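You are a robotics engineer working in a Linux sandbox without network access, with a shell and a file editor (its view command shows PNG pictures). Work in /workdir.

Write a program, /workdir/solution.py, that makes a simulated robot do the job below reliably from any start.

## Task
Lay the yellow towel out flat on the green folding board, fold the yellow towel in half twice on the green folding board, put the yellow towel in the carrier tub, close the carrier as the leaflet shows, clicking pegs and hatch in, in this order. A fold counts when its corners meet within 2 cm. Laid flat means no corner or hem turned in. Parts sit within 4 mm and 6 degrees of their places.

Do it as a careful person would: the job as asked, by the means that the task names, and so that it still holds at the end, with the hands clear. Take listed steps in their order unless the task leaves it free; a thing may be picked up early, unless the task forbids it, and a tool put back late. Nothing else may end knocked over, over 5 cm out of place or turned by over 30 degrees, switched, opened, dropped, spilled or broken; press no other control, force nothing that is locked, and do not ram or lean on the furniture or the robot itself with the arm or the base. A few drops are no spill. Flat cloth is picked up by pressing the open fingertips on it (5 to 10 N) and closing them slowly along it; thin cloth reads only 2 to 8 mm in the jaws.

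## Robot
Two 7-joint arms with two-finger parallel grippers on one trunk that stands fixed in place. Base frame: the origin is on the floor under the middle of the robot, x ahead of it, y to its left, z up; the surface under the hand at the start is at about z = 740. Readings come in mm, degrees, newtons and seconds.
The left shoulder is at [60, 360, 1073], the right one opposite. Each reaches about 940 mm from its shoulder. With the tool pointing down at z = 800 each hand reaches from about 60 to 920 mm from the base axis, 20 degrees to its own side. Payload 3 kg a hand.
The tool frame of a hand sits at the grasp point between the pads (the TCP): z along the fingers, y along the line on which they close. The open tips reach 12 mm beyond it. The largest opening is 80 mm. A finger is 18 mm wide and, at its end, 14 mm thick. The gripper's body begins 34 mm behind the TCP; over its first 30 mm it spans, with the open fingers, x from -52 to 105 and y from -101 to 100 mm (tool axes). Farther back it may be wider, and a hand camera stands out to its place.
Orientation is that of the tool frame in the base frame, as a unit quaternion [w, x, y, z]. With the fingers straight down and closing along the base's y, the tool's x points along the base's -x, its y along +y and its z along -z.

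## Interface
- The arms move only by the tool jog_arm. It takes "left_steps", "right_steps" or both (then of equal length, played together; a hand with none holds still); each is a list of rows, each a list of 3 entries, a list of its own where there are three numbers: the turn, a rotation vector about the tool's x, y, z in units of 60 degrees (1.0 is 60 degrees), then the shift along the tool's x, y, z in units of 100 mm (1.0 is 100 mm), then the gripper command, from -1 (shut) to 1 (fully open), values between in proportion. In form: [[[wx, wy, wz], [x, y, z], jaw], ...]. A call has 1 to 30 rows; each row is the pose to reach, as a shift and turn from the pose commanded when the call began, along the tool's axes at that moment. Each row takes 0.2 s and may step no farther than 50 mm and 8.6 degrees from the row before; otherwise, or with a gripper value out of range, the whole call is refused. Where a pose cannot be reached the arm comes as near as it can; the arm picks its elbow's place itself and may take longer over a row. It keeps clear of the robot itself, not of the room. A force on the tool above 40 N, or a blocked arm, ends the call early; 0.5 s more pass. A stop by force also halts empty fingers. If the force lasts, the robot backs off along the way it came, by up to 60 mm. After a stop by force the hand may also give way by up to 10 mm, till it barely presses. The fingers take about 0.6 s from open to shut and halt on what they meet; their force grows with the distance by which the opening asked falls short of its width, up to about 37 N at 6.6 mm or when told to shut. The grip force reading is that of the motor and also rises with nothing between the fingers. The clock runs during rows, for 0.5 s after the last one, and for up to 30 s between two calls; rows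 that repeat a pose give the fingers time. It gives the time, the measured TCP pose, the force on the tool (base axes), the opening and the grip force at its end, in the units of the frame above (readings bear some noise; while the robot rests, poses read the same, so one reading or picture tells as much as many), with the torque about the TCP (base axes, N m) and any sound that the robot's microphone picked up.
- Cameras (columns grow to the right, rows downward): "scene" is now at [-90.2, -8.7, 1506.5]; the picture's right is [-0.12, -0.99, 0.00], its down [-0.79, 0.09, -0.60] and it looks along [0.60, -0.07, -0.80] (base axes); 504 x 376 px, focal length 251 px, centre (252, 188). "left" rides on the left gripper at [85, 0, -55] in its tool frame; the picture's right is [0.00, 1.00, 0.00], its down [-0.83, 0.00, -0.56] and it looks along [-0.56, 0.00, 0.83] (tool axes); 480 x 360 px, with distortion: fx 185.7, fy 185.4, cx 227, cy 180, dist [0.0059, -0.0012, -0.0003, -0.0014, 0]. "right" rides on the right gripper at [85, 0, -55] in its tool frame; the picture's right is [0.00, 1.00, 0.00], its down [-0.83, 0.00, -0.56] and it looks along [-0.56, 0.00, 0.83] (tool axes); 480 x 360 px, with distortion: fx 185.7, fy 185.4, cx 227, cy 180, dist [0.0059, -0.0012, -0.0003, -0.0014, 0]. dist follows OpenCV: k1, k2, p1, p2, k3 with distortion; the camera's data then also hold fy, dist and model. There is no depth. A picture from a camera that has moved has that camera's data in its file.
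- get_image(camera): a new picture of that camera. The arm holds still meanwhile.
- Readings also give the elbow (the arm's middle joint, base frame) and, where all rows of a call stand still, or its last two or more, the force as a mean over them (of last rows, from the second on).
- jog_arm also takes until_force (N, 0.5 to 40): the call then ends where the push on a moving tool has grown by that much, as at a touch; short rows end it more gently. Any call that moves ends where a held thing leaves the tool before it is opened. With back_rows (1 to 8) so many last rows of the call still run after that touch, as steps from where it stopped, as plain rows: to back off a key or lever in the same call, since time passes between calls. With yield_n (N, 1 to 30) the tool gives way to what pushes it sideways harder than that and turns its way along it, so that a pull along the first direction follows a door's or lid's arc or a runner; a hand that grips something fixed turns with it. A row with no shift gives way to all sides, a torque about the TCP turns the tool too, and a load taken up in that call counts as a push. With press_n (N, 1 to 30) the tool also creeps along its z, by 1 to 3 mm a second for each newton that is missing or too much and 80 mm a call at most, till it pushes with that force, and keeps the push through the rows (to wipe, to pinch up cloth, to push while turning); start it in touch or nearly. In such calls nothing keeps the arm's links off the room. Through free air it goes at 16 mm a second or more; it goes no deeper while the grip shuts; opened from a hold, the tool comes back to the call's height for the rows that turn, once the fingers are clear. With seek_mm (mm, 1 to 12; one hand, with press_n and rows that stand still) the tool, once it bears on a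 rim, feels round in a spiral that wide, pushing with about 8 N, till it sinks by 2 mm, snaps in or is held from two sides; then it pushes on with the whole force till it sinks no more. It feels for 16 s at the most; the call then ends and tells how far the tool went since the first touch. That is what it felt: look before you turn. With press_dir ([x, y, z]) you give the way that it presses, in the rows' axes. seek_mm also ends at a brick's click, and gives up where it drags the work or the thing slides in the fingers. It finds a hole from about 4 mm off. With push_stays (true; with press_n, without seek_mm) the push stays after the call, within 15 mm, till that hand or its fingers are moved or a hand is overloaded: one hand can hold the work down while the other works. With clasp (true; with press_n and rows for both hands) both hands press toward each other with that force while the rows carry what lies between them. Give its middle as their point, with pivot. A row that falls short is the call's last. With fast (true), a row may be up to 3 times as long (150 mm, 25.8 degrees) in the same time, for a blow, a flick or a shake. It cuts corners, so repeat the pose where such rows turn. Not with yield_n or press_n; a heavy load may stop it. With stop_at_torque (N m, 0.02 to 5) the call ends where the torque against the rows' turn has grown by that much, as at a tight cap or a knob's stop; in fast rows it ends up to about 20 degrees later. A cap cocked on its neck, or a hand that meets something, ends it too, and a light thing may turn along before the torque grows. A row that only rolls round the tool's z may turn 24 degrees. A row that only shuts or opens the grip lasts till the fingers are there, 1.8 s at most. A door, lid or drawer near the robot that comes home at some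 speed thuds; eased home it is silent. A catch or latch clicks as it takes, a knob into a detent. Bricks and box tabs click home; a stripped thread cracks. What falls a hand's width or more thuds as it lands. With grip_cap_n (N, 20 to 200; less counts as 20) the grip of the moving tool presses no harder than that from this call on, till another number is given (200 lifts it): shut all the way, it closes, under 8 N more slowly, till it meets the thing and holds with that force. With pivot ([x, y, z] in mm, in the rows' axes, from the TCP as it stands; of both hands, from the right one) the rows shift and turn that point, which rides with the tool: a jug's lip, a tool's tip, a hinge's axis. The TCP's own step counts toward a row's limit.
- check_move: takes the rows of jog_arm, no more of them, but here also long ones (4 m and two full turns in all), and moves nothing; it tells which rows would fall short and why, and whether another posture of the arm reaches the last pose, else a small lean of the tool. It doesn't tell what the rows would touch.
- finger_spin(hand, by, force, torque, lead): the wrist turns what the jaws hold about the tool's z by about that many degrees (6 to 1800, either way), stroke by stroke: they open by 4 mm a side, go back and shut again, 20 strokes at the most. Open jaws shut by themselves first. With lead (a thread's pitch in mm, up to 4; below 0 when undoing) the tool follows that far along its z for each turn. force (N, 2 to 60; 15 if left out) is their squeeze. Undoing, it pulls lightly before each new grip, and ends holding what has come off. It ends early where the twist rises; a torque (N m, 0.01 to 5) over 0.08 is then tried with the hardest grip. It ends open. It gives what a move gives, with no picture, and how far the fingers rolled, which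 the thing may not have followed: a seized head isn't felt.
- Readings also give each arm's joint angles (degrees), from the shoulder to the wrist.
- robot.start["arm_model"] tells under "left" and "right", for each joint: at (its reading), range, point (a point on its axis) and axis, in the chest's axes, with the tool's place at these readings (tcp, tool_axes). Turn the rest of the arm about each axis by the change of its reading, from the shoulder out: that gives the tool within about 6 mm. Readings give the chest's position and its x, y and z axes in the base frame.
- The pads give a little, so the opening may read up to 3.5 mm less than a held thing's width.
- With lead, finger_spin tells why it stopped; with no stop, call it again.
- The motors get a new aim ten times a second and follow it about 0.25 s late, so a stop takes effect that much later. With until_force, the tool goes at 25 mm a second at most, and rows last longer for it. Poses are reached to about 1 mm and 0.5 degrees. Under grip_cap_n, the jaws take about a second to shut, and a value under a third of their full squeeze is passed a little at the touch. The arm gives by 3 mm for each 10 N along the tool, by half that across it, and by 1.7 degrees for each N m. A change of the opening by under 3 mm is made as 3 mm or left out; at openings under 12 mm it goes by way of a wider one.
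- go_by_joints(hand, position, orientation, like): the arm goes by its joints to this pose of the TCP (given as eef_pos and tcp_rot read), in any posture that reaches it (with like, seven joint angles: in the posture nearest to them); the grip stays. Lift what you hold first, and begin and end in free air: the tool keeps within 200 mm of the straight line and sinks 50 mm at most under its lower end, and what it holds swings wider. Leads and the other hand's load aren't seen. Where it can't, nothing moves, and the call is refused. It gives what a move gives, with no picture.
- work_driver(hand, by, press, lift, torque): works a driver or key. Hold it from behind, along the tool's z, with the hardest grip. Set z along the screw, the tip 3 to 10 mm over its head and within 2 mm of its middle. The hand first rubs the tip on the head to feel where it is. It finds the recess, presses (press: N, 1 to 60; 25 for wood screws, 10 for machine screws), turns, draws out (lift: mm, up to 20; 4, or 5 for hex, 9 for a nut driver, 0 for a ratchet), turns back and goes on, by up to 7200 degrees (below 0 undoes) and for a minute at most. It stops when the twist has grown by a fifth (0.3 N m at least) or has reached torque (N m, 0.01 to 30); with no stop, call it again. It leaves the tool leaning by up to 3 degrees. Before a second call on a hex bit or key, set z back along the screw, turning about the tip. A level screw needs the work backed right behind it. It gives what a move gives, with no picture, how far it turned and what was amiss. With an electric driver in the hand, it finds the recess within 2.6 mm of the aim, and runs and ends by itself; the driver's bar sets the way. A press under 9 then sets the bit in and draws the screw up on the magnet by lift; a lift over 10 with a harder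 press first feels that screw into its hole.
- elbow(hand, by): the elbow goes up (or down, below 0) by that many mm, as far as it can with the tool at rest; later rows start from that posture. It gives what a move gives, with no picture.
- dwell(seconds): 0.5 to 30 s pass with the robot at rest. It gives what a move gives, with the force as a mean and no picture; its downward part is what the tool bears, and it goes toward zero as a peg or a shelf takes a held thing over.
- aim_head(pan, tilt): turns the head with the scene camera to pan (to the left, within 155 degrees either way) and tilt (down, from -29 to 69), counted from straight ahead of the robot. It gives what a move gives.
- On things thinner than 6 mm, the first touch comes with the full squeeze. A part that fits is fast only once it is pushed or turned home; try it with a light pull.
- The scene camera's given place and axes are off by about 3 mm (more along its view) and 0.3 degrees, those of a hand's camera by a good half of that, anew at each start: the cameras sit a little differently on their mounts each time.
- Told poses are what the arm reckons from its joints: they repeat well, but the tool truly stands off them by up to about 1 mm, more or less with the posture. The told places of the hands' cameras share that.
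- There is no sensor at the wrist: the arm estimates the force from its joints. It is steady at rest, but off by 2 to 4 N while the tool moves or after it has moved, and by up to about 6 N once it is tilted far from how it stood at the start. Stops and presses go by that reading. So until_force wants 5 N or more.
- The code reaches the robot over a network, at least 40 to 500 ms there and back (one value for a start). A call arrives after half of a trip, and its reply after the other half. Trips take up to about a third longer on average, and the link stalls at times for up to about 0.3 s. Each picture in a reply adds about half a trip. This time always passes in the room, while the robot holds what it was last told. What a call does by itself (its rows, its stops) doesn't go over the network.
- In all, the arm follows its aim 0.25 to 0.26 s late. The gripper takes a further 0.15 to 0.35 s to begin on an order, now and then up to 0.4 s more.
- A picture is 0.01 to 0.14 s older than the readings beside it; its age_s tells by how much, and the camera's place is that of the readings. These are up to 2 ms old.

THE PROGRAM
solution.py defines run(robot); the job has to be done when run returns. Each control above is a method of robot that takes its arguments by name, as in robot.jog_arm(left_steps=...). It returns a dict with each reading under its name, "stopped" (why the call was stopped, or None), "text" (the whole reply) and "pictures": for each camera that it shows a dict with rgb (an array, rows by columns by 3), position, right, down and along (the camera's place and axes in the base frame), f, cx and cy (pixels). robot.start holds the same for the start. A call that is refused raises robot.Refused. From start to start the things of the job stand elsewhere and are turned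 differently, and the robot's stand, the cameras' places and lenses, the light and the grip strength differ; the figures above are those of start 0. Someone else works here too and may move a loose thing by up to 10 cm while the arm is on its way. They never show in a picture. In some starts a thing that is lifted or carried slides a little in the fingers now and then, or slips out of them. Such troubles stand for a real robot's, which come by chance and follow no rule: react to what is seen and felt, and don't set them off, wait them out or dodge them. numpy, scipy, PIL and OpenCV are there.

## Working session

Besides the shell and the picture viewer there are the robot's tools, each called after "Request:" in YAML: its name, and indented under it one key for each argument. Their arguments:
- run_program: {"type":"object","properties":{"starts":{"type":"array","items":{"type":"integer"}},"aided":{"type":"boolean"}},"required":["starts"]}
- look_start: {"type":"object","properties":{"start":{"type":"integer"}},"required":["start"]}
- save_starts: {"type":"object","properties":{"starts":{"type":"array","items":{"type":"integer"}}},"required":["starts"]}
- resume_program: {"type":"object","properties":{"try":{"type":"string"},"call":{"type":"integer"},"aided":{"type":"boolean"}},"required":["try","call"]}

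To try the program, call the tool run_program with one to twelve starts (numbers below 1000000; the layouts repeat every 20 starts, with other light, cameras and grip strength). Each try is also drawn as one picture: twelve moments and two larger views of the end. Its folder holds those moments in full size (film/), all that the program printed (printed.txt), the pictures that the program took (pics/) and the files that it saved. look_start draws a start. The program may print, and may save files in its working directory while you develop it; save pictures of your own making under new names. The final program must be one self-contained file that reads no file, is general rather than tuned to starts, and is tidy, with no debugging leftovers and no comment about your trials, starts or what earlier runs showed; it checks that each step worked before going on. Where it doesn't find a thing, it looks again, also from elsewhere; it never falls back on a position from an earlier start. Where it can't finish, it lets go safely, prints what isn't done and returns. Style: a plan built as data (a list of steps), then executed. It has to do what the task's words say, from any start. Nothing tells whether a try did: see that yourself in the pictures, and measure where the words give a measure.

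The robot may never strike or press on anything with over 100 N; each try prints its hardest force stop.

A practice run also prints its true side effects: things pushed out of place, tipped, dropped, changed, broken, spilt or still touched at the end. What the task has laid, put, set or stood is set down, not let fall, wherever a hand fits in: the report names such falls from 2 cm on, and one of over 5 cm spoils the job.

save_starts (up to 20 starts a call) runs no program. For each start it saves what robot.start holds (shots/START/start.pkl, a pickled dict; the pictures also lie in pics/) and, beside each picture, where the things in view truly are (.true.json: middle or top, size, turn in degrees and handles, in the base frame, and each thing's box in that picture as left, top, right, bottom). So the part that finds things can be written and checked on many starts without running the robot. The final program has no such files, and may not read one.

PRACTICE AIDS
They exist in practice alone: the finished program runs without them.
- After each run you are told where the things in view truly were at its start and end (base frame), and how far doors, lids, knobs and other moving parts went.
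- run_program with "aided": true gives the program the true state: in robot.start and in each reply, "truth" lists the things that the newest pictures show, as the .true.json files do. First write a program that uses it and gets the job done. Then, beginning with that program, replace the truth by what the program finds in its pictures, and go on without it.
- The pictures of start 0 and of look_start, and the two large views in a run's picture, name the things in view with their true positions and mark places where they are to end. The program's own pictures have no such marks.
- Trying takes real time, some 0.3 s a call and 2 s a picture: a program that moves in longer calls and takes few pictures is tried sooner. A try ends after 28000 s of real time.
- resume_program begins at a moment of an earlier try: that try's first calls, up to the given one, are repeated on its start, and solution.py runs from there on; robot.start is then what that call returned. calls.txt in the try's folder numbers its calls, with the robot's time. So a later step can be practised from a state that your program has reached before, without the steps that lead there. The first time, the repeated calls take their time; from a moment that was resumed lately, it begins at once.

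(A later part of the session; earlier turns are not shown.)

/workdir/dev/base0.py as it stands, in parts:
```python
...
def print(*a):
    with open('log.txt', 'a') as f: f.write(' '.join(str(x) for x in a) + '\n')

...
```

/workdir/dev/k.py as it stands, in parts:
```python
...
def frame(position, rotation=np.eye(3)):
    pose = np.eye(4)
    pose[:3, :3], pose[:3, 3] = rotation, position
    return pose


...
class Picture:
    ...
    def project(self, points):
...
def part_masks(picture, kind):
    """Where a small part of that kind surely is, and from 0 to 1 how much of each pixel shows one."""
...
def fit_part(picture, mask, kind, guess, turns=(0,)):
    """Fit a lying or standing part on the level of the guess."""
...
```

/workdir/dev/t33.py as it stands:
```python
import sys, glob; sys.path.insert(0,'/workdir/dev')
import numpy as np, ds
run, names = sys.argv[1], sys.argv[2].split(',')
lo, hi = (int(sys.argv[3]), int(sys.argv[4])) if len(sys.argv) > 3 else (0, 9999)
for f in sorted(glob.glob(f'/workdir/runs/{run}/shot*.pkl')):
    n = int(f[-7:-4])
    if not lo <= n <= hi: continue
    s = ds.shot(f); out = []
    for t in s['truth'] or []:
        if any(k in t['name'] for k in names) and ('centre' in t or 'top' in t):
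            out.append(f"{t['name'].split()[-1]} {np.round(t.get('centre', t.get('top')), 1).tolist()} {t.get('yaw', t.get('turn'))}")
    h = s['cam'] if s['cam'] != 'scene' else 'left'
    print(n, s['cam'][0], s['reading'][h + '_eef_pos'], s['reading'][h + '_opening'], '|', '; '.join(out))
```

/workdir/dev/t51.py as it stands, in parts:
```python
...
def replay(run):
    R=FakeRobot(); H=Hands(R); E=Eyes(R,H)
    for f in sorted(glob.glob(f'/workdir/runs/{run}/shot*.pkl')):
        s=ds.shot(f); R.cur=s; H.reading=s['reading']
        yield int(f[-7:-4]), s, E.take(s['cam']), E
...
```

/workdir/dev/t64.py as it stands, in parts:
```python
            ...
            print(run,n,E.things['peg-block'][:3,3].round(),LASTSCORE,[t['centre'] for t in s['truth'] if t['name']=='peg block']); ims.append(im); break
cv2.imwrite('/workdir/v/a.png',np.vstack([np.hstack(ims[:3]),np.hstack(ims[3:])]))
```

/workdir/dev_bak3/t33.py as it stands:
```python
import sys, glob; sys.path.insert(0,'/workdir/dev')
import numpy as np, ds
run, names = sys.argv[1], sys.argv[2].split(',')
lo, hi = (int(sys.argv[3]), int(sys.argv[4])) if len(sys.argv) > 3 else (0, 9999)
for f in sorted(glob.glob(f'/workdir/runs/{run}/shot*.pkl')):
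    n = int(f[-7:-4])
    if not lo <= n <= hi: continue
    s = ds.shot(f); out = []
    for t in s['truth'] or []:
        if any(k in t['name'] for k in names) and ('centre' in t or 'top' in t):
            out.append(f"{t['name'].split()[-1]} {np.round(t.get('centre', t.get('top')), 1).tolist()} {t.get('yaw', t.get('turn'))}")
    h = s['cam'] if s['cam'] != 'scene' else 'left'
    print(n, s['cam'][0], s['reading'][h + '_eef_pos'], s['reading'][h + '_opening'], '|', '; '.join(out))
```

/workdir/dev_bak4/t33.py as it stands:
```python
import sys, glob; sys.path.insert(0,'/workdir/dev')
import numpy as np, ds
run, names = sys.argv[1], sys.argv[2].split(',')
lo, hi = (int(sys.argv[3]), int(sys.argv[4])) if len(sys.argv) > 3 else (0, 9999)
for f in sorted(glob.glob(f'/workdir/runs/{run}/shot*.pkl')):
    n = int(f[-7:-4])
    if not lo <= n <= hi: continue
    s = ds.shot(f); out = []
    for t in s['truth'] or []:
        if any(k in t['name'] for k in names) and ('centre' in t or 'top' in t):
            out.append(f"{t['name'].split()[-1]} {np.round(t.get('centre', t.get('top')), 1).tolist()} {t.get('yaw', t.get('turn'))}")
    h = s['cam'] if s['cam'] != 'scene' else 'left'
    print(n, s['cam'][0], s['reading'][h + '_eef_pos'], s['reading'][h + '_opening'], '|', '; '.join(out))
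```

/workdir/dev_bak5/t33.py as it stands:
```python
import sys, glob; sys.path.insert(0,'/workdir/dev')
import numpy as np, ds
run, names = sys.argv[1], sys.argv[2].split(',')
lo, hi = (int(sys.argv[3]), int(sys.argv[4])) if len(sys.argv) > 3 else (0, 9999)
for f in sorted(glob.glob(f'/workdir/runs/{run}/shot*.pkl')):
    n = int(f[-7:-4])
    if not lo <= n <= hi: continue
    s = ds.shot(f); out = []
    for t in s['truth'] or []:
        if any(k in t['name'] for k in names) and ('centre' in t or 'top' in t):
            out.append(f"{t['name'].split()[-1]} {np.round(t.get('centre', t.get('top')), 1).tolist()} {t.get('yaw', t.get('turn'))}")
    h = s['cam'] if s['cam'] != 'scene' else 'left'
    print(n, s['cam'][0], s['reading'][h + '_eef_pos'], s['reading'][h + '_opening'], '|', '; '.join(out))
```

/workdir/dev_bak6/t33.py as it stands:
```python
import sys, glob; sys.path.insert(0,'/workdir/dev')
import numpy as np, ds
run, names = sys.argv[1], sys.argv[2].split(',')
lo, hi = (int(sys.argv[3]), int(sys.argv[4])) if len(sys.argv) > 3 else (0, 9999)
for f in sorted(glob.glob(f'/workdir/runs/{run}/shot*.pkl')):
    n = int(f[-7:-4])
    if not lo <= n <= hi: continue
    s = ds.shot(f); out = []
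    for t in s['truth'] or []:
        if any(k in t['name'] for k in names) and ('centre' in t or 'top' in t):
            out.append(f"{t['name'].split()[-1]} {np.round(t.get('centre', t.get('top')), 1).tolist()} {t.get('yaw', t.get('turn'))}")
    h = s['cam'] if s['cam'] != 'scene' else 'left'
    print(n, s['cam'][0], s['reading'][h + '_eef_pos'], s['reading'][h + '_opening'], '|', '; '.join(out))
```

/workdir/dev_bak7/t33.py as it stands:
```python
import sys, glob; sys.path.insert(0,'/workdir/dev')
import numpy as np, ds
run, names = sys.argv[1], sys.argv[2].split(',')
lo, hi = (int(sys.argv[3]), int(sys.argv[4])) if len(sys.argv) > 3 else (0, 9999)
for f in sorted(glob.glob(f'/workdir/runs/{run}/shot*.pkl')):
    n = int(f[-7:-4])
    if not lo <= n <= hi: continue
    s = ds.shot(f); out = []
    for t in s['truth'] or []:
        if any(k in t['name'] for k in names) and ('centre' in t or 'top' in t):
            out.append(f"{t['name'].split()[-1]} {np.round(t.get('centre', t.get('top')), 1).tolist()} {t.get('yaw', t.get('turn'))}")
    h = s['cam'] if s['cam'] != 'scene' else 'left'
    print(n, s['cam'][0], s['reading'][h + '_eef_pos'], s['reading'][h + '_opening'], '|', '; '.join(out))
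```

Request:
run_program:
  starts: [157,133,160,168,161,162,165,166,171,174,176,179]
  aided: true

```text
start 157: the program ran to its end; ended at 720 s after 344 calls; force stops 0; side effects: none; picture: runs/063_start157/film.png
truly, at the start (base frame, mm): yellow towel middle [432.0, -8.0, 764.0], its own corners [[563.0, -146.0, 759.0], [558.0, 159.0, 759.0], [392.0, 25.0, 764.0], [305.0, -138.0, 759.0]], 77% lying open; green folding board top [419.0, 1.0, 756.0], turned 91.0 degrees; carrier tub top [448.0, 328.0, 744.0], turned -90.0 degrees; carrier cover middle [430.0, -334.0, 795.0], turned -91.0 degrees; drinking bottle middle [728.0, -260.0, 757.0], turned 53.0 degrees; cover peg middle [619.0, -55.0, 750.0], turned 20.0 degrees; cover peg middle [628.0, 2.0, 750.0], turned -57.0 degrees; feeding hatch middle [635.0, -250.0, 776.0], turned 90.0 degrees; peg block middle [635.0, 213.0, 751.0], turned -90.0 degrees; carrier tub middle [448.0, 328.0, 771.0], turned -90.0 degrees; bottle block middle [635.0, -217.0, 757.0], turned -90.0 degrees; green folding board middle [419.0, 1.0, 748.0], turned -89.0 degrees; leaflet middle [818.0, 33.0, 873.0], turned -88.0 degrees
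truly, at the end (base frame, mm): yellow towel middle [446.0, 324.0, 760.0], its own corners [[511.0, 404.0, 764.0], [508.0, 400.0, 747.0], [520.0, 401.0, 752.0], [522.0, 404.0, 758.0]], 25% lying open; green folding board top [419.0, 1.0, 756.0], turned 91.0 degrees; carrier cover middle [447.0, 338.0, 848.0], turned -90.0 degrees; drinking bottle middle [533.0, 338.0, 882.0], turned -161.0 degrees; cover peg middle [302.0, 337.0, 802.0], turned 170.0 degrees; feeding hatch middle [367.0, 338.0, 873.0], turned 127.0 degrees
truly, parts that move: door lever turns from 0 (shut) to 40 (open) degrees: -0 at the start, -0 to -0 on the way, -0 at the end
0 steps left

start 133: the program ran to its end; ended at 869 s after 398 calls; force stops 0; side effects: none; picture: runs/063_start133/film.png
truly, at the start (base frame, mm): yellow towel middle [437.0, -14.0, 764.0], its own corners [[574.0, -147.0, 759.0], [557.0, 158.0, 759.0], [397.0, 18.0, 764.0], [316.0, -149.0, 759.0]], 78% lying open; green folding board top [433.0, 7.0, 756.0], turned 89.0 degrees; carrier tub top [448.0, 328.0, 744.0], turned -90.0 degrees; carrier cover middle [435.0, -386.0, 795.0], turned 175.0 degrees; drinking bottle middle [640.0, -365.0, 757.0], turned -96.0 degrees; cover peg middle [665.0, 61.0, 750.0], turned -74.0 degrees; cover peg middle [638.0, -62.0, 750.0], turned -62.0 degrees; feeding hatch middle [646.0, -242.0, 776.0], turned 94.0 degrees; peg block middle [635.0, 213.0, 751.0], turned -90.0 degrees; carrier tub middle [448.0, 328.0, 771.0], turned -90.0 degrees; bottle block middle [644.0, -209.0, 757.0], turned -86.0 degrees; leaflet middle [813.0, -38.0, 873.0], turned -86.0 degrees; green folding board middle [433.0, 7.0, 748.0], turned -91.0 degrees
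truly, at the end (base frame, mm): yellow towel middle [449.0, 326.0, 760.0], its own corners [[520.0, 399.0, 764.0], [505.0, 403.0, 747.0], [518.0, 405.0, 751.0], [525.0, 402.0, 756.0]], 24% lying open; green folding board top [433.0, 7.0, 756.0], turned 89.0 degrees; carrier cover middle [448.0, 338.0, 848.0], turned -89.0 degrees; drinking bottle middle [534.0, 339.0, 882.0], turned -161.0 degrees; cover peg middle [302.0, 336.0, 802.0], turned -165.0 degrees; feeding hatch middle [368.0, 337.0, 873.0], turned 138.0 degrees
truly, parts that move: door lever turns from 0 (shut) to 40 (open) degrees: -0 at the start, -0 to -0 on the way, -0 at the end
0 steps left

start 160: the program ran to its end; ended at 862 s after 371 calls; force stops 0; side effects: none; picture: runs/063_start160/film.png
truly, at the start (base frame, mm): yellow towel middle [444.0, 5.0, 764.0], its own corners [[580.0, -128.0, 759.0], [565.0, 176.0, 759.0], [404.0, 37.0, 764.0], [322.0, -129.0, 759.0]], 77% lying open; green folding board top [422.0, -27.0, 756.0], turned 90.0 degrees; carrier tub top [448.0, 328.0, 744.0], turned -90.0 degrees; carrier cover middle [465.0, -421.0, 795.0], turned 179.0 degrees; drinking bottle middle [643.0, 28.0, 757.0], turned 43.0 degrees; cover peg middle [653.0, 325.0, 750.0], turned 34.0 degrees; cover peg middle [649.0, 112.0, 750.0], turned 96.0 degrees; feeding hatch middle [657.0, -285.0, 776.0], turned 102.0 degrees; peg block middle [635.0, 213.0, 751.0], turned -90.0 degrees; carrier tub middle [448.0, 328.0, 771.0], turned -90.0 degrees; bottle block middle [650.0, -253.0, 757.0], turned -78.0 degrees; leaflet middle [813.0, 35.0, 873.0], turned -90.0 degrees; green folding board middle [422.0, -27.0, 748.0], turned -90.0 degrees
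truly, at the end (base frame, mm): yellow towel middle [446.0, 324.0, 758.0], its own corners [[512.0, 398.0, 766.0], [515.0, 395.0, 747.0], [523.0, 396.0, 754.0], [519.0, 400.0, 758.0]], 25% lying open; green folding board top [422.0, -27.0, 756.0], turned 90.0 degrees; carrier cover middle [449.0, 337.0, 848.0], turned -90.0 degrees; drinking bottle middle [535.0, 338.0, 882.0], turned -52.0 degrees; cover peg middle [302.0, 337.0, 802.0], turned 168.0 degrees; feeding hatch middle [369.0, 337.0, 873.0], turned 156.0 degrees
truly, parts that move: door lever turns from 0 (shut) to 40 (open) degrees: -0 at the start, -0 to -0 on the way, -0 at the end
0 steps left

start 168: the program ran to its end; ended at 872 s after 408 calls; force stops 0; side effects: none; picture: runs/063_start168/film.png
truly, at the start (base frame, mm): yellow towel middle [435.0, 110.0, 764.0], its own corners [[575.0, -18.0, 759.0], [550.0, 286.0, 759.0], [394.0, 141.0, 764.0], [317.0, -28.0, 759.0]], 77% lying open; green folding board top [438.0, 98.0, 756.0], turned 90.0 degrees; carrier tub top [448.0, 428.0, 744.0], turned -90.0 degrees; carrier cover middle [437.0, -243.0, 795.0], turned -91.0 degrees; drinking bottle middle [635.0, -87.0, 790.0], turned -90.0 degrees; cover peg middle [702.0, 370.0, 750.0], turned -170.0 degrees; cover peg middle [649.0, 187.0, 750.0], turned -170.0 degrees; feeding hatch middle [635.0, -158.0, 776.0], turned 90.0 degrees; bottle block middle [635.0, -125.0, 757.0], turned -90.0 degrees; carrier tub middle [448.0, 428.0, 771.0], turned -90.0 degrees; leaflet middle [802.0, 29.0, 873.0], turned -95.0 degrees; green folding board middle [438.0, 98.0, 748.0], turned -90.0 degrees; peg block middle [635.0, 313.0, 751.0], turned -90.0 degrees
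truly, at the end (base frame, mm): yellow towel middle [450.0, 423.0, 760.0], its own corners [[517.0, 497.0, 766.0], [511.0, 496.0, 747.0], [523.0, 501.0, 752.0], [525.0, 505.0, 757.0]], 24% lying open; green folding board top [438.0, 98.0, 756.0], turned 90.0 degrees; carrier cover middle [450.0, 439.0, 848.0], turned -89.0 degrees; drinking bottle middle [535.0, 440.0, 882.0], turned -46.0 degrees; cover peg middle [304.0, 436.0, 802.0], turned 168.0 degrees; feeding hatch middle [370.0, 438.0, 873.0], turned 127.0 degrees
0 steps left

start 161: the program ran to its end; ended at 807 s after 360 calls; force stops 0; side effects: none; picture: runs/063_start161/film.png
truly, at the start (base frame, mm): yellow towel middle [541.0, -67.0, 764.0], its own corners [[672.0, -204.0, 759.0], [666.0, 101.0, 759.0], [501.0, -34.0, 764.0], [415.0, -198.0, 759.0]], 77% lying open; green folding board top [533.0, -49.0, 756.0], turned 90.0 degrees; carrier tub top [548.0, 278.0, 744.0], turned -90.0 degrees; carrier cover middle [489.0, -441.0, 795.0], turned -1.0 degrees; drinking bottle middle [801.0, -411.0, 757.0], turned 103.0 degrees; cover peg middle [838.0, 141.0, 750.0], turned 162.0 degrees; cover peg middle [725.0, -133.0, 750.0], turned 121.0 degrees; feeding hatch middle [745.0, -279.0, 776.0], turned 97.0 degrees; peg block middle [735.0, 163.0, 751.0], turned -90.0 degrees; carrier tub middle [548.0, 278.0, 771.0], turned -90.0 degrees; green folding board middle [533.0, -49.0, 748.0], turned -90.0 degrees; bottle block middle [741.0, -246.0, 757.0], turned -83.0 degrees; leaflet middle [912.0, -125.0, 873.0], turned -95.0 degrees
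truly, at the end (base frame, mm): yellow towel middle [542.0, 275.0, 760.0], its own corners [[615.0, 342.0, 769.0], [610.0, 342.0, 747.0], [623.0, 342.0, 753.0], [613.0, 348.0, 758.0]], 24% lying open; green folding board top [533.0, -49.0, 756.0], turned 90.0 degrees; carrier cover middle [548.0, 290.0, 848.0], turned -90.0 degrees; drinking bottle middle [634.0, 291.0, 882.0], turned 54.0 degrees; cover peg middle [402.0, 288.0, 802.0], turned -168.0 degrees; feeding hatch middle [468.0, 290.0, 873.0], turned 153.0 degrees
Could not stand the bottle in the cover: the bottle has moved.
0 steps left

start 162: the program ran to its end; ended at 1039 s after 493 calls; force stops 0; side effects: none; picture: runs/063_start162/film.png
truly, at the start (base frame, mm): yellow towel middle [579.0, 70.0, 764.0], its own corners [[714.0, -65.0, 759.0], [702.0, 240.0, 759.0], [539.0, 103.0, 764.0], [456.0, -63.0, 759.0]], 78% lying open; green folding board top [588.0, 98.0, 756.0], turned 90.0 degrees; carrier tub top [598.0, 428.0, 744.0], turned -90.0 degrees; carrier cover middle [598.0, -237.0, 795.0], turned -90.0 degrees; drinking bottle middle [780.0, 149.0, 757.0], turned 172.0 degrees; cover peg middle [837.0, 356.0, 750.0], turned -93.0 degrees; cover peg middle [814.0, 235.0, 750.0], turned -111.0 degrees; feeding hatch middle [791.0, -150.0, 776.0], turned 93.0 degrees; carrier tub middle [598.0, 428.0, 771.0], turned -90.0 degrees; green folding board middle [588.0, 98.0, 748.0], turned -90.0 degrees; peg block middle [785.0, 313.0, 751.0], turned -90.0 degrees
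truly, at the end (base frame, mm): yellow towel middle [593.0, 421.0, 760.0], its own corners [[661.0, 501.0, 762.0], [662.0, 493.0, 747.0], [670.0, 492.0, 752.0], [672.0, 497.0, 757.0]], 25% lying open; green folding board top [588.0, 98.0, 756.0], turned 90.0 degrees; carrier cover middle [590.0, 432.0, 848.0], turned -89.0 degrees; drinking bottle middle [674.0, 433.0, 882.0], turned 164.0 degrees; cover peg middle [737.0, 434.0, 802.0], turned 18.0 degrees; cover peg middle [445.0, 430.0, 802.0], turned 102.0 degrees; feeding hatch middle [510.0, 431.0, 873.0], turned 179.0 degrees
Could not click the hatch in: the hatch does not go in.
Could not stand the bottle in the cover: the bottle does not go in.
0 steps left

start 165: the program ran to its end; ended at 788 s after 394 calls; force stops 0; side effects: none; picture: runs/063_start165/film.png
truly, at the start (base frame, mm): yellow towel middle [594.0, 105.0, 764.0], its own corners [[730.0, -28.0, 759.0], [715.0, 277.0, 759.0], [554.0, 137.0, 764.0], [472.0, -29.0, 759.0]], 77% lying open; green folding board top [588.0, 98.0, 756.0], turned 90.0 degrees; carrier tub top [598.0, 428.0, 744.0], turned -90.0 degrees; carrier cover middle [615.0, -294.0, 795.0], turned 4.0 degrees; drinking bottle middle [777.0, 82.0, 757.0], turned -165.0 degrees; cover peg middle [819.0, 425.0, 750.0], turned -57.0 degrees; cover peg middle [803.0, -1.0, 750.0], turned -20.0 degrees; feeding hatch middle [790.0, -156.0, 776.0], turned 92.0 degrees; carrier tub middle [598.0, 428.0, 771.0], turned -90.0 degrees; green folding board middle [588.0, 98.0, 748.0], turned -90.0 degrees; peg block middle [785.0, 313.0, 751.0], turned -90.0 degrees
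truly, at the end (base frame, mm): yellow towel middle [605.0, 418.0, 762.0], its own corners [[660.0, 502.0, 761.0], [664.0, 490.0, 747.0], [672.0, 493.0, 751.0], [674.0, 499.0, 756.0]], 23% lying open; green folding board top [588.0, 98.0, 756.0], turned 90.0 degrees; carrier cover middle [598.0, 434.0, 848.0], turned -89.0 degrees; drinking bottle middle [684.0, 434.0, 882.0], turned -151.0 degrees; cover peg middle [452.0, 433.0, 802.0], turned -143.0 degrees; feeding hatch middle [518.0, 433.0, 873.0], turned 147.0 degrees
0 steps left

start 166: the program ran to its end; ended at 795 s after 379 calls; force stops 0; side effects: none; picture: runs/063_start166/film.png
truly, at the start (base frame, mm): yellow towel middle [537.0, -95.0, 764.0], its own corners [[665.0, -235.0, 759.0], [666.0, 70.0, 759.0], [498.0, -61.0, 764.0], [408.0, -223.0, 759.0]], 76% lying open; green folding board top [538.0, -102.0, 756.0], turned 90.0 degrees; carrier tub top [548.0, 228.0, 744.0], turned -90.0 degrees; carrier cover middle [553.0, -538.0, 795.0], turned -176.0 degrees; drinking bottle middle [743.0, 16.0, 757.0], turned 135.0 degrees; cover peg middle [774.0, 192.0, 750.0], turned 43.0 degrees; cover peg middle [741.0, -111.0, 750.0], turned -50.0 degrees; feeding hatch middle [751.0, -357.0, 776.0], turned 93.0 degrees; carrier tub middle [548.0, 228.0, 771.0], turned -90.0 degrees; peg block middle [735.0, 113.0, 751.0], turned -90.0 degrees; green folding board middle [538.0, -102.0, 748.0], turned -90.0 degrees; leaflet middle [921.0, -74.0, 873.0], turned -87.0 degrees
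truly, at the end (base frame, mm): yellow towel middle [547.0, 226.0, 760.0], its own corners [[606.0, 309.0, 762.0], [612.0, 301.0, 747.0], [619.0, 301.0, 753.0], [614.0, 306.0, 757.0]], 24% lying open; green folding board top [538.0, -102.0, 756.0], turned 90.0 degrees; carrier cover middle [548.0, 239.0, 848.0], turned -89.0 degrees; drinking bottle middle [633.0, 239.0, 882.0], turned 15.0 degrees; cover peg middle [402.0, 237.0, 802.0], turned 172.0 degrees; feeding hatch middle [468.0, 238.0, 873.0], turned 147.0 degrees
0 steps left

start 171: the program ran to its end; ended at 852 s after 389 calls; force stops 0; side effects: none; picture: runs/063_start171/film.png
truly, at the start (base frame, mm): yellow towel middle [488.0, -14.0, 764.0], its own corners [[620.0, -151.0, 759.0], [613.0, 154.0, 759.0], [448.0, 19.0, 764.0], [362.0, -145.0, 759.0]], 78% lying open; green folding board top [488.0, -2.0, 756.0], turned 90.0 degrees; carrier tub top [498.0, 328.0, 744.0], turned -90.0 degrees; carrier cover middle [498.0, -337.0, 795.0], turned -90.0 degrees; drinking bottle middle [781.0, -300.0, 757.0], turned 166.0 degrees; cover peg middle [702.0, 114.0, 750.0], turned 134.0 degrees; cover peg middle [690.0, 29.0, 750.0], turned -80.0 degrees; feeding hatch middle [685.0, -250.0, 776.0], turned 90.0 degrees; peg block middle [685.0, 213.0, 751.0], turned -90.0 degrees; carrier tub middle [498.0, 328.0, 771.0], turned -90.0 degrees; bottle block middle [685.0, -217.0, 757.0], turned -90.0 degrees; green folding board middle [488.0, -2.0, 748.0], turned -90.0 degrees; leaflet middle [847.0, 24.0, 873.0], turned -90.0 degrees
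truly, at the end (base frame, mm): yellow towel middle [500.0, 328.0, 762.0], its own corners [[569.0, 401.0, 764.0], [566.0, 405.0, 747.0], [576.0, 405.0, 752.0], [569.0, 397.0, 758.0]], 23% lying open; green folding board top [488.0, -2.0, 756.0], turned 90.0 degrees; carrier cover middle [500.0, 338.0, 848.0], turned -90.0 degrees; drinking bottle middle [585.0, 339.0, 882.0], turned -151.0 degrees; cover peg middle [353.0, 337.0, 802.0], turned 130.0 degrees; feeding hatch middle [420.0, 338.0, 873.0], turned 147.0 degrees
0 steps left

start 174: the program ran to its end; ended at 871 s after 371 calls; force stops 0; side effects: none; picture: runs/063_start174/film.png
truly, at the start (base frame, mm): yellow towel middle [542.0, 79.0, 764.0], its own corners [[674.0, -58.0, 759.0], [667.0, 247.0, 759.0], [502.0, 112.0, 764.0], [416.0, -52.0, 759.0]], 77% lying open; green folding board top [538.0, 98.0, 756.0], turned 90.0 degrees; carrier tub top [548.0, 428.0, 744.0], turned -90.0 degrees; carrier cover middle [537.0, -267.0, 795.0], turned -94.0 degrees; drinking bottle middle [741.0, 155.0, 757.0], turned -9.0 degrees; cover peg middle [783.0, 56.0, 750.0], turned 1.0 degrees; cover peg middle [735.0, -28.0, 750.0], turned -106.0 degrees; feeding hatch middle [757.0, -187.0, 776.0], turned 86.0 degrees; carrier tub middle [548.0, 428.0, 771.0], turned -90.0 degrees; green folding board middle [538.0, 98.0, 748.0], turned -90.0 degrees; bottle block middle [759.0, -154.0, 757.0], turned -94.0 degrees; peg block middle [735.0, 313.0, 751.0], turned -90.0 degrees
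truly, at the end (base frame, mm): yellow towel middle [550.0, 425.0, 758.0], its own corners [[622.0, 498.0, 765.0], [616.0, 495.0, 747.0], [625.0, 495.0, 753.0], [623.0, 502.0, 757.0]], 25% lying open; green folding board top [538.0, 98.0, 756.0], turned 90.0 degrees; carrier cover middle [551.0, 434.0, 848.0], turned -89.0 degrees; drinking bottle middle [636.0, 434.0, 882.0], turned -162.0 degrees; feeding hatch middle [471.0, 433.0, 873.0], turned 154.0 degrees
0 steps left

start 176: the program ran to its end; ended at 870 s after 391 calls; force stops 0; side effects: none; picture: runs/063_start176/film.png
truly, at the start (base frame, mm): yellow towel middle [499.0, -77.0, 764.0], its own corners [[635.0, -210.0, 759.0], [620.0, 95.0, 759.0], [459.0, -45.0, 764.0], [378.0, -211.0, 759.0]], 78% lying open; green folding board top [482.0, -107.0, 756.0], turned 89.0 degrees; carrier tub top [498.0, 228.0, 744.0], turned -90.0 degrees; carrier cover middle [493.0, -453.0, 795.0], turned -91.0 degrees; drinking bottle middle [734.0, -164.0, 757.0], turned -4.0 degrees; cover peg middle [710.0, -73.0, 750.0], turned 44.0 degrees; cover peg middle [692.0, 22.0, 750.0], turned -47.0 degrees; feeding hatch middle [685.0, -350.0, 776.0], turned 90.0 degrees; green folding board middle [482.0, -107.0, 748.0], turned -91.0 degrees; bottle block middle [685.0, -317.0, 757.0], turned -90.0 degrees; peg block middle [685.0, 113.0, 751.0], turned -90.0 degrees; carrier tub middle [498.0, 228.0, 771.0], turned -90.0 degrees; leaflet middle [849.0, -30.0, 873.0], turned -90.0 degrees
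truly, at the end (base frame, mm): yellow towel middle [497.0, 226.0, 761.0], its own corners [[563.0, 305.0, 762.0], [562.0, 295.0, 747.0], [576.0, 296.0, 752.0], [567.0, 300.0, 758.0]], 23% lying open; green folding board top [483.0, -107.0, 756.0], turned 89.0 degrees; carrier cover middle [498.0, 239.0, 848.0], turned -89.0 degrees; drinking bottle middle [583.0, 240.0, 882.0], turned -149.0 degrees; cover peg middle [352.0, 237.0, 802.0], turned -177.0 degrees; feeding hatch middle [418.0, 238.0, 873.0], turned 155.0 degrees
truly, parts that move: door lever turns from 0 (shut) to 40 (open) degrees: -0 at the start, -0 to -0 on the way, -0 at the end
Could not make room for the second fold: the cover has moved.
Could not stand the bottle in the cover: the right hand was stopped (right hand): the held thing left the tool; the commanded pose is now the measured one.
0 steps left

start 179: the program ran to its end; ended at 848 s after 376 calls; force stops 0; side effects: none; picture: runs/063_start179/film.png
truly, at the start (base frame, mm): yellow towel middle [544.0, -45.0, 764.0], its own corners [[680.0, -178.0, 759.0], [665.0, 126.0, 759.0], [504.0, -13.0, 764.0], [422.0, -179.0, 759.0]], 77% lying open; green folding board top [529.0, -61.0, 756.0], turned 90.0 degrees; carrier tub top [548.0, 278.0, 744.0], turned -90.0 degrees; carrier cover middle [536.0, -394.0, 795.0], turned -92.0 degrees; drinking bottle middle [792.0, -394.0, 757.0], turned -50.0 degrees; cover peg middle [743.0, 63.0, 750.0], turned 177.0 degrees; cover peg middle [721.0, -103.0, 750.0], turned -34.0 degrees; feeding hatch middle [735.0, -300.0, 776.0], turned 90.0 degrees; carrier tub middle [548.0, 278.0, 771.0], turned -90.0 degrees; peg block middle [735.0, 163.0, 751.0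], turned -90.0 degrees; green folding board middle [529.0, -61.0, 748.0], turned -90.0 degrees; leaflet middle [906.0, -53.0, 873.0], turned -96.0 degrees; bottle block middle [735.0, -267.0, 757.0], turned -90.0 degrees
truly, at the end (base frame, mm): yellow towel middle [553.0, 273.0, 761.0], its own corners [[606.0, 357.0, 763.0], [613.0, 350.0, 747.0], [623.0, 350.0, 752.0], [619.0, 358.0, 756.0]], 24% lying open; green folding board top [529.0, -61.0, 756.0], turned 90.0 degrees; carrier cover middle [548.0, 289.0, 848.0], turned -89.0 degrees; drinking bottle middle [633.0, 290.0, 882.0], turned 180.0 degrees; cover peg middle [402.0, 287.0, 802.0], turned 168.0 degrees; feeding hatch middle [468.0, 289.0, 873.0], turned 145.0 degrees
0 steps left
```

```bash
cd /workdir; for r in runs/063_*; do echo "$r $(sed -n '/== put the towel/,/== see that/p' $r/log.txt | grep TRUE4 | sed -e 's/.*\] TL/TL/' | sed -n '1p;4,5p' | tr '\n' '|')"; done | cut -c6-; sed -n '/SNAP laid/,/== see that/p' runs/063_start161/log.txt | cut -c1-200
```

```text
063_start133 TL [-2,12,6] TR [-1,21,12] BR [-3,16,22] GAP 21.0|TL [13,2,4] TR [20,0,9] BR [14,-4,17] GAP 20.0|TL [13,2,4] TR [20,-1,9] BR [15,-4,17] GAP 20.0|
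063_start157 TL [-2,8,5] TR [-2,12,12] BR [-4,1,18] GAP 12.2|TL [11,1,4] TR [13,4,10] BR [3,2,17] GAP 13.6|TL [11,1,5] TR [13,4,11] BR [3,4,17] GAP 13.6|
063_start160 TL [2,8,8] TR [0,4,13] BR [2,-1,19] GAP 9.0|TL [9,1,7] TR [4,5,11] BR [-3,1,23] GAP 12.0|TL [9,1,7] TR [4,6,11] BR [-3,4,19] GAP 12.4|
063_start161 TL [-2,10,8] TR [-4,5,13] BR [-2,4,20] GAP 10.2|TL [13,0,6] TR [4,7,11] BR [4,-1,26] GAP 13.0|TL [13,0,6] TR [4,6,11] BR [5,0,22] GAP 13.0|
063_start162 TL [-2,5,6] TR [-3,10,12] BR [-8,-2,19] GAP 13.0|TL [7,0,4] TR [9,4,10] BR [0,4,16] GAP 9.8|TL [8,-1,5] TR [10,3,10] BR [0,6,16] GAP 10.6|
063_start165 TL [-3,8,6] TR [-2,15,12] BR [-5,3,18] GAP 15.1|TL [8,2,5] TR [9,7,9] BR [-3,7,16] GAP 12.1|TL [7,3,4] TR [10,9,9] BR [-5,12,14] GAP 15.3|
063_start166 TL [2,6,7] TR [4,6,13] BR [-2,0,18] GAP 8.5|TL [7,0,6] TR [1,4,9] BR [-6,5,16] GAP 13.9|TL [7,0,6] TR [1,4,10] BR [-7,7,15] GAP 15.7|
063_start168 TL [-6,11,7] TR [-8,13,13] BR [-6,5,19] GAP 15.3|TL [11,5,5] TR [13,8,10] BR [5,1,21] GAP 15.3|TL [12,5,5] TR [13,9,10] BR [6,1,19] GAP 15.8|
063_start171 TL [3,12,8] TR [6,5,13] BR [4,5,19] GAP 12.4|TL [10,0,5] TR [3,-8,11] BR [2,-5,17] GAP 10.6|TL [10,0,5] TR [3,-8,11] BR [3,-5,17] GAP 10.6|
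063_start174 TL [0,8,7] TR [2,8,13] BR [1,4,19] GAP 8.2|TL [8,0,5] TR [6,7,10] BR [6,2,20] GAP 9.2|TL [9,0,6] TR [6,7,10] BR [6,3,18] GAP 9.2|
063_start176 TL [1,12,7] TR [-2,3,12] BR [-6,0,18] GAP 13.9|TL [14,1,5] TR [5,4,11] BR [2,8,16] GAP 14.0|TL [14,1,5] TR [5,5,11] BR [1,10,15] GAP 15.8|
063_start179 TL [3,8,6] TR [0,9,12] BR [-1,-1,18] GAP 10.0|TL [9,1,5] TR [5,7,9] BR [-6,5,22] GAP 15.5|TL [10,1,5] TR [5,8,9] BR [-7,7,16] GAP 18.0|
SNAP laid
   TRUE4 BL [604,321,760] TL [13,-8,24] TR [10,-16,31] BR [0,-45,49] GAP 45.0
#151 t340 jog l [571.7,298.2,777.] F [2,-1,4] op 11.0 g 25 J [-7,28,12,132,-15,21,-162]  {'press_n': 5}
#152 t344 jog l [571.5,323.9,771.7] F [0,-6,4] op 63.2 g 0 J [-9,28,11,133,-16,20,-164]  {'press_n': 5}
#153 t344 jog l [571.6,323.9,771.7] F [0,-5,4] op 63.5 g 0 J [-9,28,11,133,-16,20,-164]  
#154 t346 jog l [570.9,325.8,839.4] F [1,-1,-1] op 64.0 g 0 J [-14,18,16,135,-11,28,-168]  
#155 picture left
SNAP free
   TRUE4 BL [610,340,747] TL [13,0,6] TR [4,7,11] BR [4,-1,26] GAP 13.0
#156 t348 jog l [594.5,311.6,817.7] F [0,-1,0] op 24.0 g 0 J [-11,24,15,130,-14,27,-165]  
#157 t350 jog l [593.6,312.9,781.2] F [0,-1,1] op 24.0 g 0 J [-10,30,13,128,-16,24,-164]  
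#158 t352 jog l [593.3,312.3,772.9] F [1,0,4] op 24.0 g 0 J [-10,31,13,128,-16,23,-163]  {'press_n': 7}
#159 t353 jog l [593.3,312.3,772.9] F [1,0,4] op 24.0 g 0 J [-10,31,13,128,-16,23,-163]  
#160 t355 jog l [592.7,312.9,842.5] F [0,1,1] op 24.0 g 0 J [-13,21,18,130,-12,31,-166]  
#161 picture left
SNAP patted
   TRUE4 BL [610,340,747] TL [13,0,6] TR [4,6,11] BR [5,0,22] GAP 13.0
== see that the towel lies in the tub 161
```

```bash
cd /workdir; for r in runs/06[23]_*; do echo "$(basename $r) $(sed -n '/== bring the corners of the second/,/== put the towel/p' $r/log.txt | grep -E 'TRUE4|TOP' | sed -e 's/.*\] TL/TL/' -e 's/TOP \[[^]]*\]/top/' -e 's/crease \[[^]]*\]/cr/' -e 's/,-*0\.\]/]/g' | paste - - | sed '2,$s/^/             /')"; done
```

```text
062_start123 TL [-2,8,7] TR [-3,11,13] BR [-2,3,19] GAP 11.4	top 6.1 6.0 miss [-0.1,-0.2] cr [1.4,14.]
062_start124 TL [0,9,5] TR [4,11,12] BR [1,-1,19] GAP 12.4	top 6.0 11.2 miss [-0.8,5.6] cr [-0.2,22.3]
             TL [-1,9,5] TR [3,12,12] BR [3,5,19] GAP 12.4	top 5.9 5.0 miss [-3.3,-2.4] cr [4.3,16.2]
062_start133 TL [2,9,6] TR [3,12,12] BR [2,2,18] GAP 12.4	top 6.8 10.3 miss [-1.6,3.5] cr [2.2,15.6]
062_start138 TL [-5,6,6] TR [-8,9,12] BR [-9,-1,18] GAP 12.0	top 7.6 14.0 miss [4.1,7.5] cr [0.8,13.2]
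             TL [-3,9,6] TR [-5,15,12] BR [-7,6,20] GAP 15.8	top 8.1 8.9 miss [0.8,-0.2] cr [2.6,11.]
062_start140 TL [3,6,8] TR [3,6,14] BR [-1,-4,19] GAP 10.8	top 7.4 11.5 miss [2.4,3.8] cr [1.4,17.]
062_start141 TL [3,10,7] TR [3,6,13] BR [4,0,19] GAP 10.4	top 7.2 11.2 miss [-4.6,2.1] cr [0.4,22.2]
             TL [3,13,7] TR [4,10,13] BR [5,7,19] GAP 13.3	top 6.7 5.7 miss [-5.5,-5.3] cr [4.7,16.9]
062_start146 TL [-2,7,7] TR [2,9,13] BR [-2,-4,19] GAP 13.6	top 5.9 12.0 miss [0.6,5.1] cr [6.7,19.2]
             TL [-2,7,7] TR [2,10,13] BR [-1,0,20] GAP 10.4	top 7.5 10.1 miss [-1.1,2.6] cr [6.1,20.1]
             TL [-3,8,7] TR [1,11,12] BR [-1,6,20] GAP 11.0	top 7.7 5.8 miss [-1.7,-2.4] cr [4.4,13.2]
062_start147 TL [-2,8,7] TR [-2,11,12] BR [-2,0,18] GAP 11.2	top 5.8 10.3 miss [0.5,3.3] cr [2.4,16.5]
062_start149 TL [-2,5,7] TR [0,11,13] BR [-7,-2,18] GAP 14.8	top 6.8 13.5 miss [3.8,4.1] cr [1.6,14.4]
062_start152 TL [6,10,8] TR [-5,11,13] BR [-10,1,17] GAP 18.4	top 6.4 9.8 miss [9.4,4.2] cr [1.,10.8]
             TL [13,12,9] TR [2,14,14] BR [0,6,19] GAP 17.7	top 7.6 11.6 miss [-2.3,1.8] cr [3.1,11.1]
062_start155 TL [-1,4,6] TR [-3,3,12] BR [-5,-7,18] GAP 11.7	top 6.3 11.6 miss [1.7,3.1] cr [8.8,22.5]
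             TL [-1,5,6] TR [-3,4,12] BR [-5,-3,18] GAP 8.9	top 6.0 6.3 miss [0.9,-2.6] cr [6.7,20.2]
             TL [-1,9,6] TR [-3,8,12] BR [-4,3,19] GAP 9.1	top 6.1 5.1 miss [1.,-8.] cr [2.8,15.8]
062_start157 TL [-1,10,5] TR [-2,12,12] BR [-5,3,19] GAP 12.2	top 7.4 9.5 miss [2.3,2.] cr [2.1,14.6]
063_start133 TL [-3,7,7] TR [-3,10,13] BR [0,-7,20] GAP 17.3	top 4.6 18.2 miss [0.8,13.2] cr [7.6,18.2]
             TL [-4,8,7] TR [-3,10,13] BR [-3,-3,20] GAP 13.0	top 6.7 13.8 miss [0.6,8.2] cr [2.9,15.2]
             TL [-3,10,6] TR [-2,14,12] BR [-3,3,22] GAP 14.1	top 9.4 19.5 miss [-1.3,12.4] cr [3.,14.]
             TL [-2,12,6] TR [-1,21,12] BR [-3,16,22] GAP 21.0	top 8.3 11.1 miss [-0.7,-5.7] cr [2.8,12.2]
063_start157 TL [-2,8,5] TR [-2,12,12] BR [-4,1,18] GAP 12.2	top 6.7 10.9 miss [0.7,2.7] cr [1.7,11.9]
063_start160 TL [2,6,8] TR [0,2,13] BR [1,-8,18] GAP 14.0	top 5.5 13.8 miss [-1.9,5.2] cr [5.5,24.1]
             TL [2,8,8] TR [0,4,13] BR [2,-1,19] GAP 9.0	top 6.4 6.5 miss [-3.5,-2.5] cr [4.8,18.]
063_start161 TL [0,9,8] TR [-4,1,12] BR [-3,-5,20] GAP 14.3	top 6.9 15.3 miss [1.5,5.3] cr [5.1,24.5]
             TL [-2,10,8] TR [-4,5,13] BR [-2,4,20] GAP 10.2	top 5.9 6.9 miss [0.4,-4.4] cr [5.4,18.8]
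063_start162 TL [-2,5,6] TR [-3,10,12] BR [-8,-2,19] GAP 13.0	top 7.8 14.2 miss [4.4,4.1] cr [1.4,14.1]
063_start165 TL [-3,8,6] TR [-2,15,12] BR [-5,3,18] GAP 15.1	top 6.3 11.3 miss [2.9,1.7] cr [1.7,14.8]
063_start166 TL [2,5,7] TR [5,4,13] BR [-1,-5,18] GAP 10.8	top 6.9 11.8 miss [2.4,5.8] cr [6.,22.5]
             TL [2,6,7] TR [4,6,13] BR [-2,0,18] GAP 8.5	top 7.4 10.1 miss [2.7,3.3] cr [3.8,14.3]
063_start168 TL [-1,10,7] TR [-2,13,13] BR [5,4,18] GAP 13.2	top 6.5 8.2 miss [-7.3,1.3] cr [1.,14.9]
             TL [-6,11,7] TR [-8,13,13] BR [-6,5,19] GAP 15.3	top 6.5 7.3 miss [2.3,0.3] cr [1.5,12.5]
063_start171 TL [3,9,8] TR [7,1,13] BR [2,-5,18] GAP 14.0	top 6.9 15.1 miss [-0.2,7.1] cr [1.6,25.2]
             TL [3,12,8] TR [6,5,13] BR [4,5,19] GAP 12.4	top 7.6 5.8 miss [-2.6,-3.4] cr [4.,16.]
063_start174 TL [0,8,7] TR [3,8,13] BR [2,0,19] GAP 8.5	top 7.8 6.9 miss [-3.2,2.6] cr [1.8,19.]
             TL [0,8,7] TR [2,8,13] BR [1,4,19] GAP 8.2	top 7.7 4.6 miss [-2.5,-1.7] cr [3.5,12.2]
063_start176 TL [1,12,7] TR [-1,3,12] BR [-6,-2,18] GAP 15.7	top 6.9 12.3 miss [6.9,4.4] cr [5.2,19.9]
             TL [1,12,7] TR [-2,3,12] BR [-6,0,18] GAP 13.9	top 7.3 11.9 miss [6.8,2.3] cr [3.4,17.]
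063_start179 TL [3,8,6] TR [0,9,12] BR [-1,-1,18] GAP 10.0	top 5.8 9.7 miss [2.1,3.6] cr [1.6,13.8]
```

```bash
cd /workdir; sed -n '/== click the hatch/,$p' runs/063_start162/log.txt | grep -E '==|LACK|PUSH|LINE|CORR|PLAN|TROUBLE|seek|heard|CHECK|stopped' | cut -c1-220; cd dev; python3 t33.py 063_start162 'hatch,cover,drinking' 330 500 | grep -v ' 79\.\| 80\.' | cut -c1-250
```

```text
== click the hatch in 309
PLAN hatch direct inf best 1.7 right [587.3,35.6,775.5] take z [3,0,-10] 0.1 put z [2,2,-10] 0.1 w 20.0 40.0
CORR hatch [-1.1,-0.8,0.] 0.0 93.1
    | stopped in row 14 (right hand): the force on the tool changed by as much as was asked; the commanded pose now lies on the row's line, as far along as the tool got
PLAN hatch direct 0.1 best 0.1 left home take z [0,0,-10] 0.0 put z [0,0,-10] 0.0 w 20.0 40.0
CORR hatch [0.3,3.2,0.] 0.0 75.2
LINE hatch [-0.5,0.9,-0.] 0.0 90.7
    | stopped in row 11 (left hand): the force on the tool changed by as much as was asked; the commanded pose now lies on the row's line, as far along as the tool got
LACK [1.1,-0.4,13.6] [0.1,1.1,-0.3] [-17.,13.,-13.]
PUSH 11 {} [517.5,435.,896.4]
PUSH 17 {} [517.7,435.,896.3]
LACK [0.9,1.,11.1]
#358 t743 jog l [515.,429.8,893.2] F [1,0,9] op 18.6 g 31 J [-7,3,-1,146,-1,30,-42]  {'press_n': 12, 'press_dir': [0.00441857160867625, 0.0006984064725670341, 0.9999899941766108], 'seek_mm': 7}
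PUSH 12 {'seek_mm': 7} [515.,429.8,893.2]
LACK seek [-1.8,-4.2,8.]
TROUBLE Trouble('the hatch does not go in') 
    | stopped in row 13 (left hand): the force on the tool changed by as much as was asked; the commanded pose now lies on the row's line, as far along as the tool got
== click the hatch in 366
PLAN hatch direct 0.1 best 0.1 left home take z [0,0,-10] 0.0 put z [0,0,-10] 0.0 w 20.0 40.0
CORR hatch [0.7,2.3,0.] 0.0 75.2
LINE hatch [-0.2,0.9,0.] 0.0 95.0
    | stopped in row 14 (left hand): the force on the tool changed by as much as was asked; the commanded pose now lies on the row's line, as far along as the tool got
LACK [0.7,0.5,7.9] [0.5,1.8,0.6] [-22.,16.,3.]
PUSH 11 {} [516.4,430.3,892.9]
PUSH 17 {} [516.2,431.,890.4]
LACK [0.8,1.4,5.2]
#390 t817 jog l [513.4,432.,887.4] F [1,0,5] op 18.6 g 34 J [-8,4,-1,145,-2,32,-43]  {'press_n': 12, 'press_dir': [0.007483898823444753, 0.0039938113913575365, 0.999964019717195], 'seek_mm': 7}
PUSH 12 {'seek_mm': 7} [513.4,432.,887.4]
LACK seek [-2.,2.4,2.2]
    | heard: snap
PUSH 17 {} [513.1,432.3,886.3]
LACK [-2.3,2.7,1.1]
== stand the bottle in the cover 393
PLAN bottle direct 3.7 best 2.7 left [586.7,115.6,773.] take z [0,3,-10] 0.7 put z [2,-1,-10] 0.0 w 34.0 54.0
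CORR bottle [0.3,-0.2,0.] 0.4 87.5
PLAN bottle direct 0.4 best 0.4 left home take z [-4,2,-9] 0.1 put z [-3,9,-4] 0.3 w 34.0 54.0
CORR bottle [7.1,-3.,0.] 0.7 69.9
LINE bottle [-0.2,-0.2,0.] 0.1 77.1
    | stopped in row 27 (left hand): the force on the tool changed by as much as was asked; the commanded pose now lies on the row's line, as far along as the tool got
LACK [-0.3,0.2,5.6] [0.4,-0.3,1.4] [-5.,9.,18.]
PUSH 9 {} [679.4,434.8,918.5]
LACK [-0.2,0.2,5.5]
#436 t929 jog l [675.1,430.5,918.5] F [6,-2,8] op 32.5 g 35 J [14,43,-6,86,-48,92,-43]  {'press_n': 12, 'press_dir': [-0.9054274721431073, -0.0035576875031229083, 0.42448608404537064], 'seek_mm': 7}
PUSH 12 {'seek_mm': 7} [675.1,430.5,918.5]
LACK seek [-4.5,-4.1,5.5]
TROUBLE Trouble('the bottle does not go in') 
== stand the bottle in the cover 444
PLAN bottle direct 2.4 best 2.0 left [586.7,115.6,773.] take z [0,0,-10] 0.0 put z [0,0,-10] 0.0 w 34.0 54.0
CORR bottle [-4.3,1.9,0.] 0.1 67.9
PLAN bottle direct 0.4 best 0.4 left home take z [-4,-2,-9] 0.1 put z [-3,9,-4] 0.3 w 34.0 54.0
CORR bottle [-2.1,-0.7,0.] 0.1 83.3
LINE bottle [-0.2,-0.3,0.] 0.1 76.9
    | stopped in row 29 (left hand): the force on the tool changed by as much as was asked; the commanded pose now lies on the row's line, as far along as the tool got
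LACK [-0.4,-0.1,-3.9] [-0.3,-1.1,3.4] [-17.,3.,7.]
CHECK bottle [-3.5,0.1,0.] 86.3 
== take the hands away 492
354 l [517.2, 432.5, 914.6] 18.6 | cover [597.0, 434.0, 848.0] -90.0; bottle [780.0, 149.0, 757.0] 172.0; peg [452.0, 434.0, 802.0] 101.0; hatch [518.0, 431.0, 894.0] 155.0
386 l [515.3, 428.3, 913.8] 18.9 | cover [596.0, 433.0, 848.0] -88.0; bottle [780.0, 149.0, 757.0] 172.0; peg [451.0, 428.0, 802.0] 103.0; hatch [517.0, 427.0, 900.0] -178.0
433 l [679.9, 434.7, 962.7] 32.5 | cover [594.0, 433.0, 848.0] -88.0; bottle [679.0, 435.0, 926.0] 166.0; peg [740.0, 437.0, 802.0] 19.0; hatch [514.0, 431.0, 873.0] 180.0
484 l [674.3, 432.9, 961.8] 32.5 | cover [590.0, 432.0, 848.0] -89.0; bottle [674.0, 433.0, 935.0] 164.0; peg [737.0, 434.0, 802.0] 18.0; hatch [510.0, 431.0, 873.0] 179.0
```

```bash
cd /workdir/dev; cat t51.py; grep -n 'CORR hatch' ../runs/05[5-9]*/log.txt ../runs/06*/log.txt | awk '{print $1,$3,$5}' | sed 's/..\/runs\///; s/\/log.txt:[0-9]*:CORR//' | awk '$3<88' | tr '\n' ';'; echo; grep -B1 'CORR hatch' ../runs/063_start162/log.txt
```

```text
import sys, glob, re; sys.path.insert(0,'/workdir/dev')
import numpy as np, ds, pickle
import k
from k import *
class FakeRobot:
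    def __init__(s): s.start=pickle.load(open('/workdir/shots/0/start.pkl','rb'))
    def get_image(s,camera): return {'pictures':{camera:s.cur['pic']}}
def replay(run):
    R=FakeRobot(); H=Hands(R); E=Eyes(R,H)
    for f in sorted(glob.glob(f'/workdir/runs/{run}/shot*.pkl')):
        s=ds.shot(f); R.cur=s; H.reading=s['reading']
        yield int(f[-7:-4]), s, E.take(s['cam']), E
if __name__=='__main__':
    for run in sorted(glob.glob('/workdir/runs/'+sys.argv[1]+'*')):
        run=run.split('/')[-1]; out=[]; T={}
        for i,(n,s,pic,E) in enumerate(replay(run)):
            for t in s['truth'] or []:
                if 'centre' in t and 'block' in t['name']: T[t['name']]=t
            got=''
            for name in ['leaflet', 'peg-block', 'bottle-block', *list(HOMES)[1:],'board','tub','cover']:
                got+=name[0].upper() if E.find(pic,name) else '-'
            out.append(got)
            if i==2: break
        print(run,out,{k:np.round(v[:3,3]).astype(int).tolist() for k,v in E.things.items() if 'block' in k or k=='hatch'},[(k,t['centre']) for k,t in T.items()])
061_start125 [1.5,3.5,0.] 73.7;061_start138 [0.4,0.6,0.] 86.3;063_start162 [0.3,3.2,0.] 75.2;063_start162 [0.7,2.3,0.] 75.2;063_start165 [0.1,3.3,0.] 75.9;063_start174 [2.2,0.5,0.] 73.5;
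#322 picture right
CORR hatch [-1.1,-0.8,0.] 0.0 93.1
--
#345 picture left
CORR hatch [0.3,3.2,0.] 0.0 75.2
--
#377 picture left
CORR hatch [0.7,2.3,0.] 0.0 75.2
```

```bash
cd /workdir/dev; cat > t91.py <<'EOF'
from t51 import *
import cv2
rows=[]; tiles=[]
for run in sys.argv[2:]:
    kind=sys.argv[1]; nm={'hatch':'feeding hatch','bottle':'drinking bottle'}[kind]
    for n,s,pic,E in replay(run):
        T=[t for t in s['truth'] or [] if t['name']==nm and 'centre' in t]
        if not T or s['cam']=='scene' or pic.opening<79: continue
        t=T[0]; c=np.array(t['centre'])
        if np.linalg.norm(pic.position-c)>230: continue
        core,mask=part_masks(pic,kind)
        if kind=='hatch':
            if not 768<c[2]<771: continue
            true=frame([c[0],c[1],775.5]); pose,sc=fit_part(pic,mask,kind,true)
            print(run,n,(pose-true)[:2,3].round(1),round(sc,2),'cam',(pic.position-c).round())
            u,v=pic.project(c).astype(int)
            crop=lambda im: cv2.resize(cv2.getRectSubPix(im.astype(np.float32),(140,140),(float(u),float(v))),(280,280))
            tiles.append(np.vstack([crop(pic.rgb).clip(0,255),np.dstack([crop(mask*255)]*3)]))
cv2.imwrite('/workdir/v/a.png',np.hstack(tiles[:6])[...,::-1].astype(np.uint8))
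EOF
python3 t91.py hatch 063_start162 063_start165 063_start174 061_start125
```

```text
063_start162 338 [ 0.3 -1.5] 0.85 cam [-53.  -2. 180.]
063_start162 345 [0.1 1.4] 0.75 cam [-28.  81. 135.]
063_start162 373 [-0.1 -0.9] 0.76 cam [-54.  -1. 181.]
063_start162 377 [1.  1.6] 0.75 cam [ 14.  86. 134.]
063_start165 324 [ 0.  -1.4] 0.76 cam [-58.  -2. 179.]
063_start165 331 [0.5 1.4] 0.76 cam [-25.  78. 135.]
063_start174 320 [-1.9  0.2] 0.87 cam [-55.   0. 177.]
063_start174 327 [0.4 0.7] 0.74 cam [-42.  57. 157.]
061_start125 366 [-3.5  0.5] 0.73 cam [-50.  -1. 175.]
061_start125 370 [-3.   3.6] 0.74 cam [-38.  77. 130.]
```

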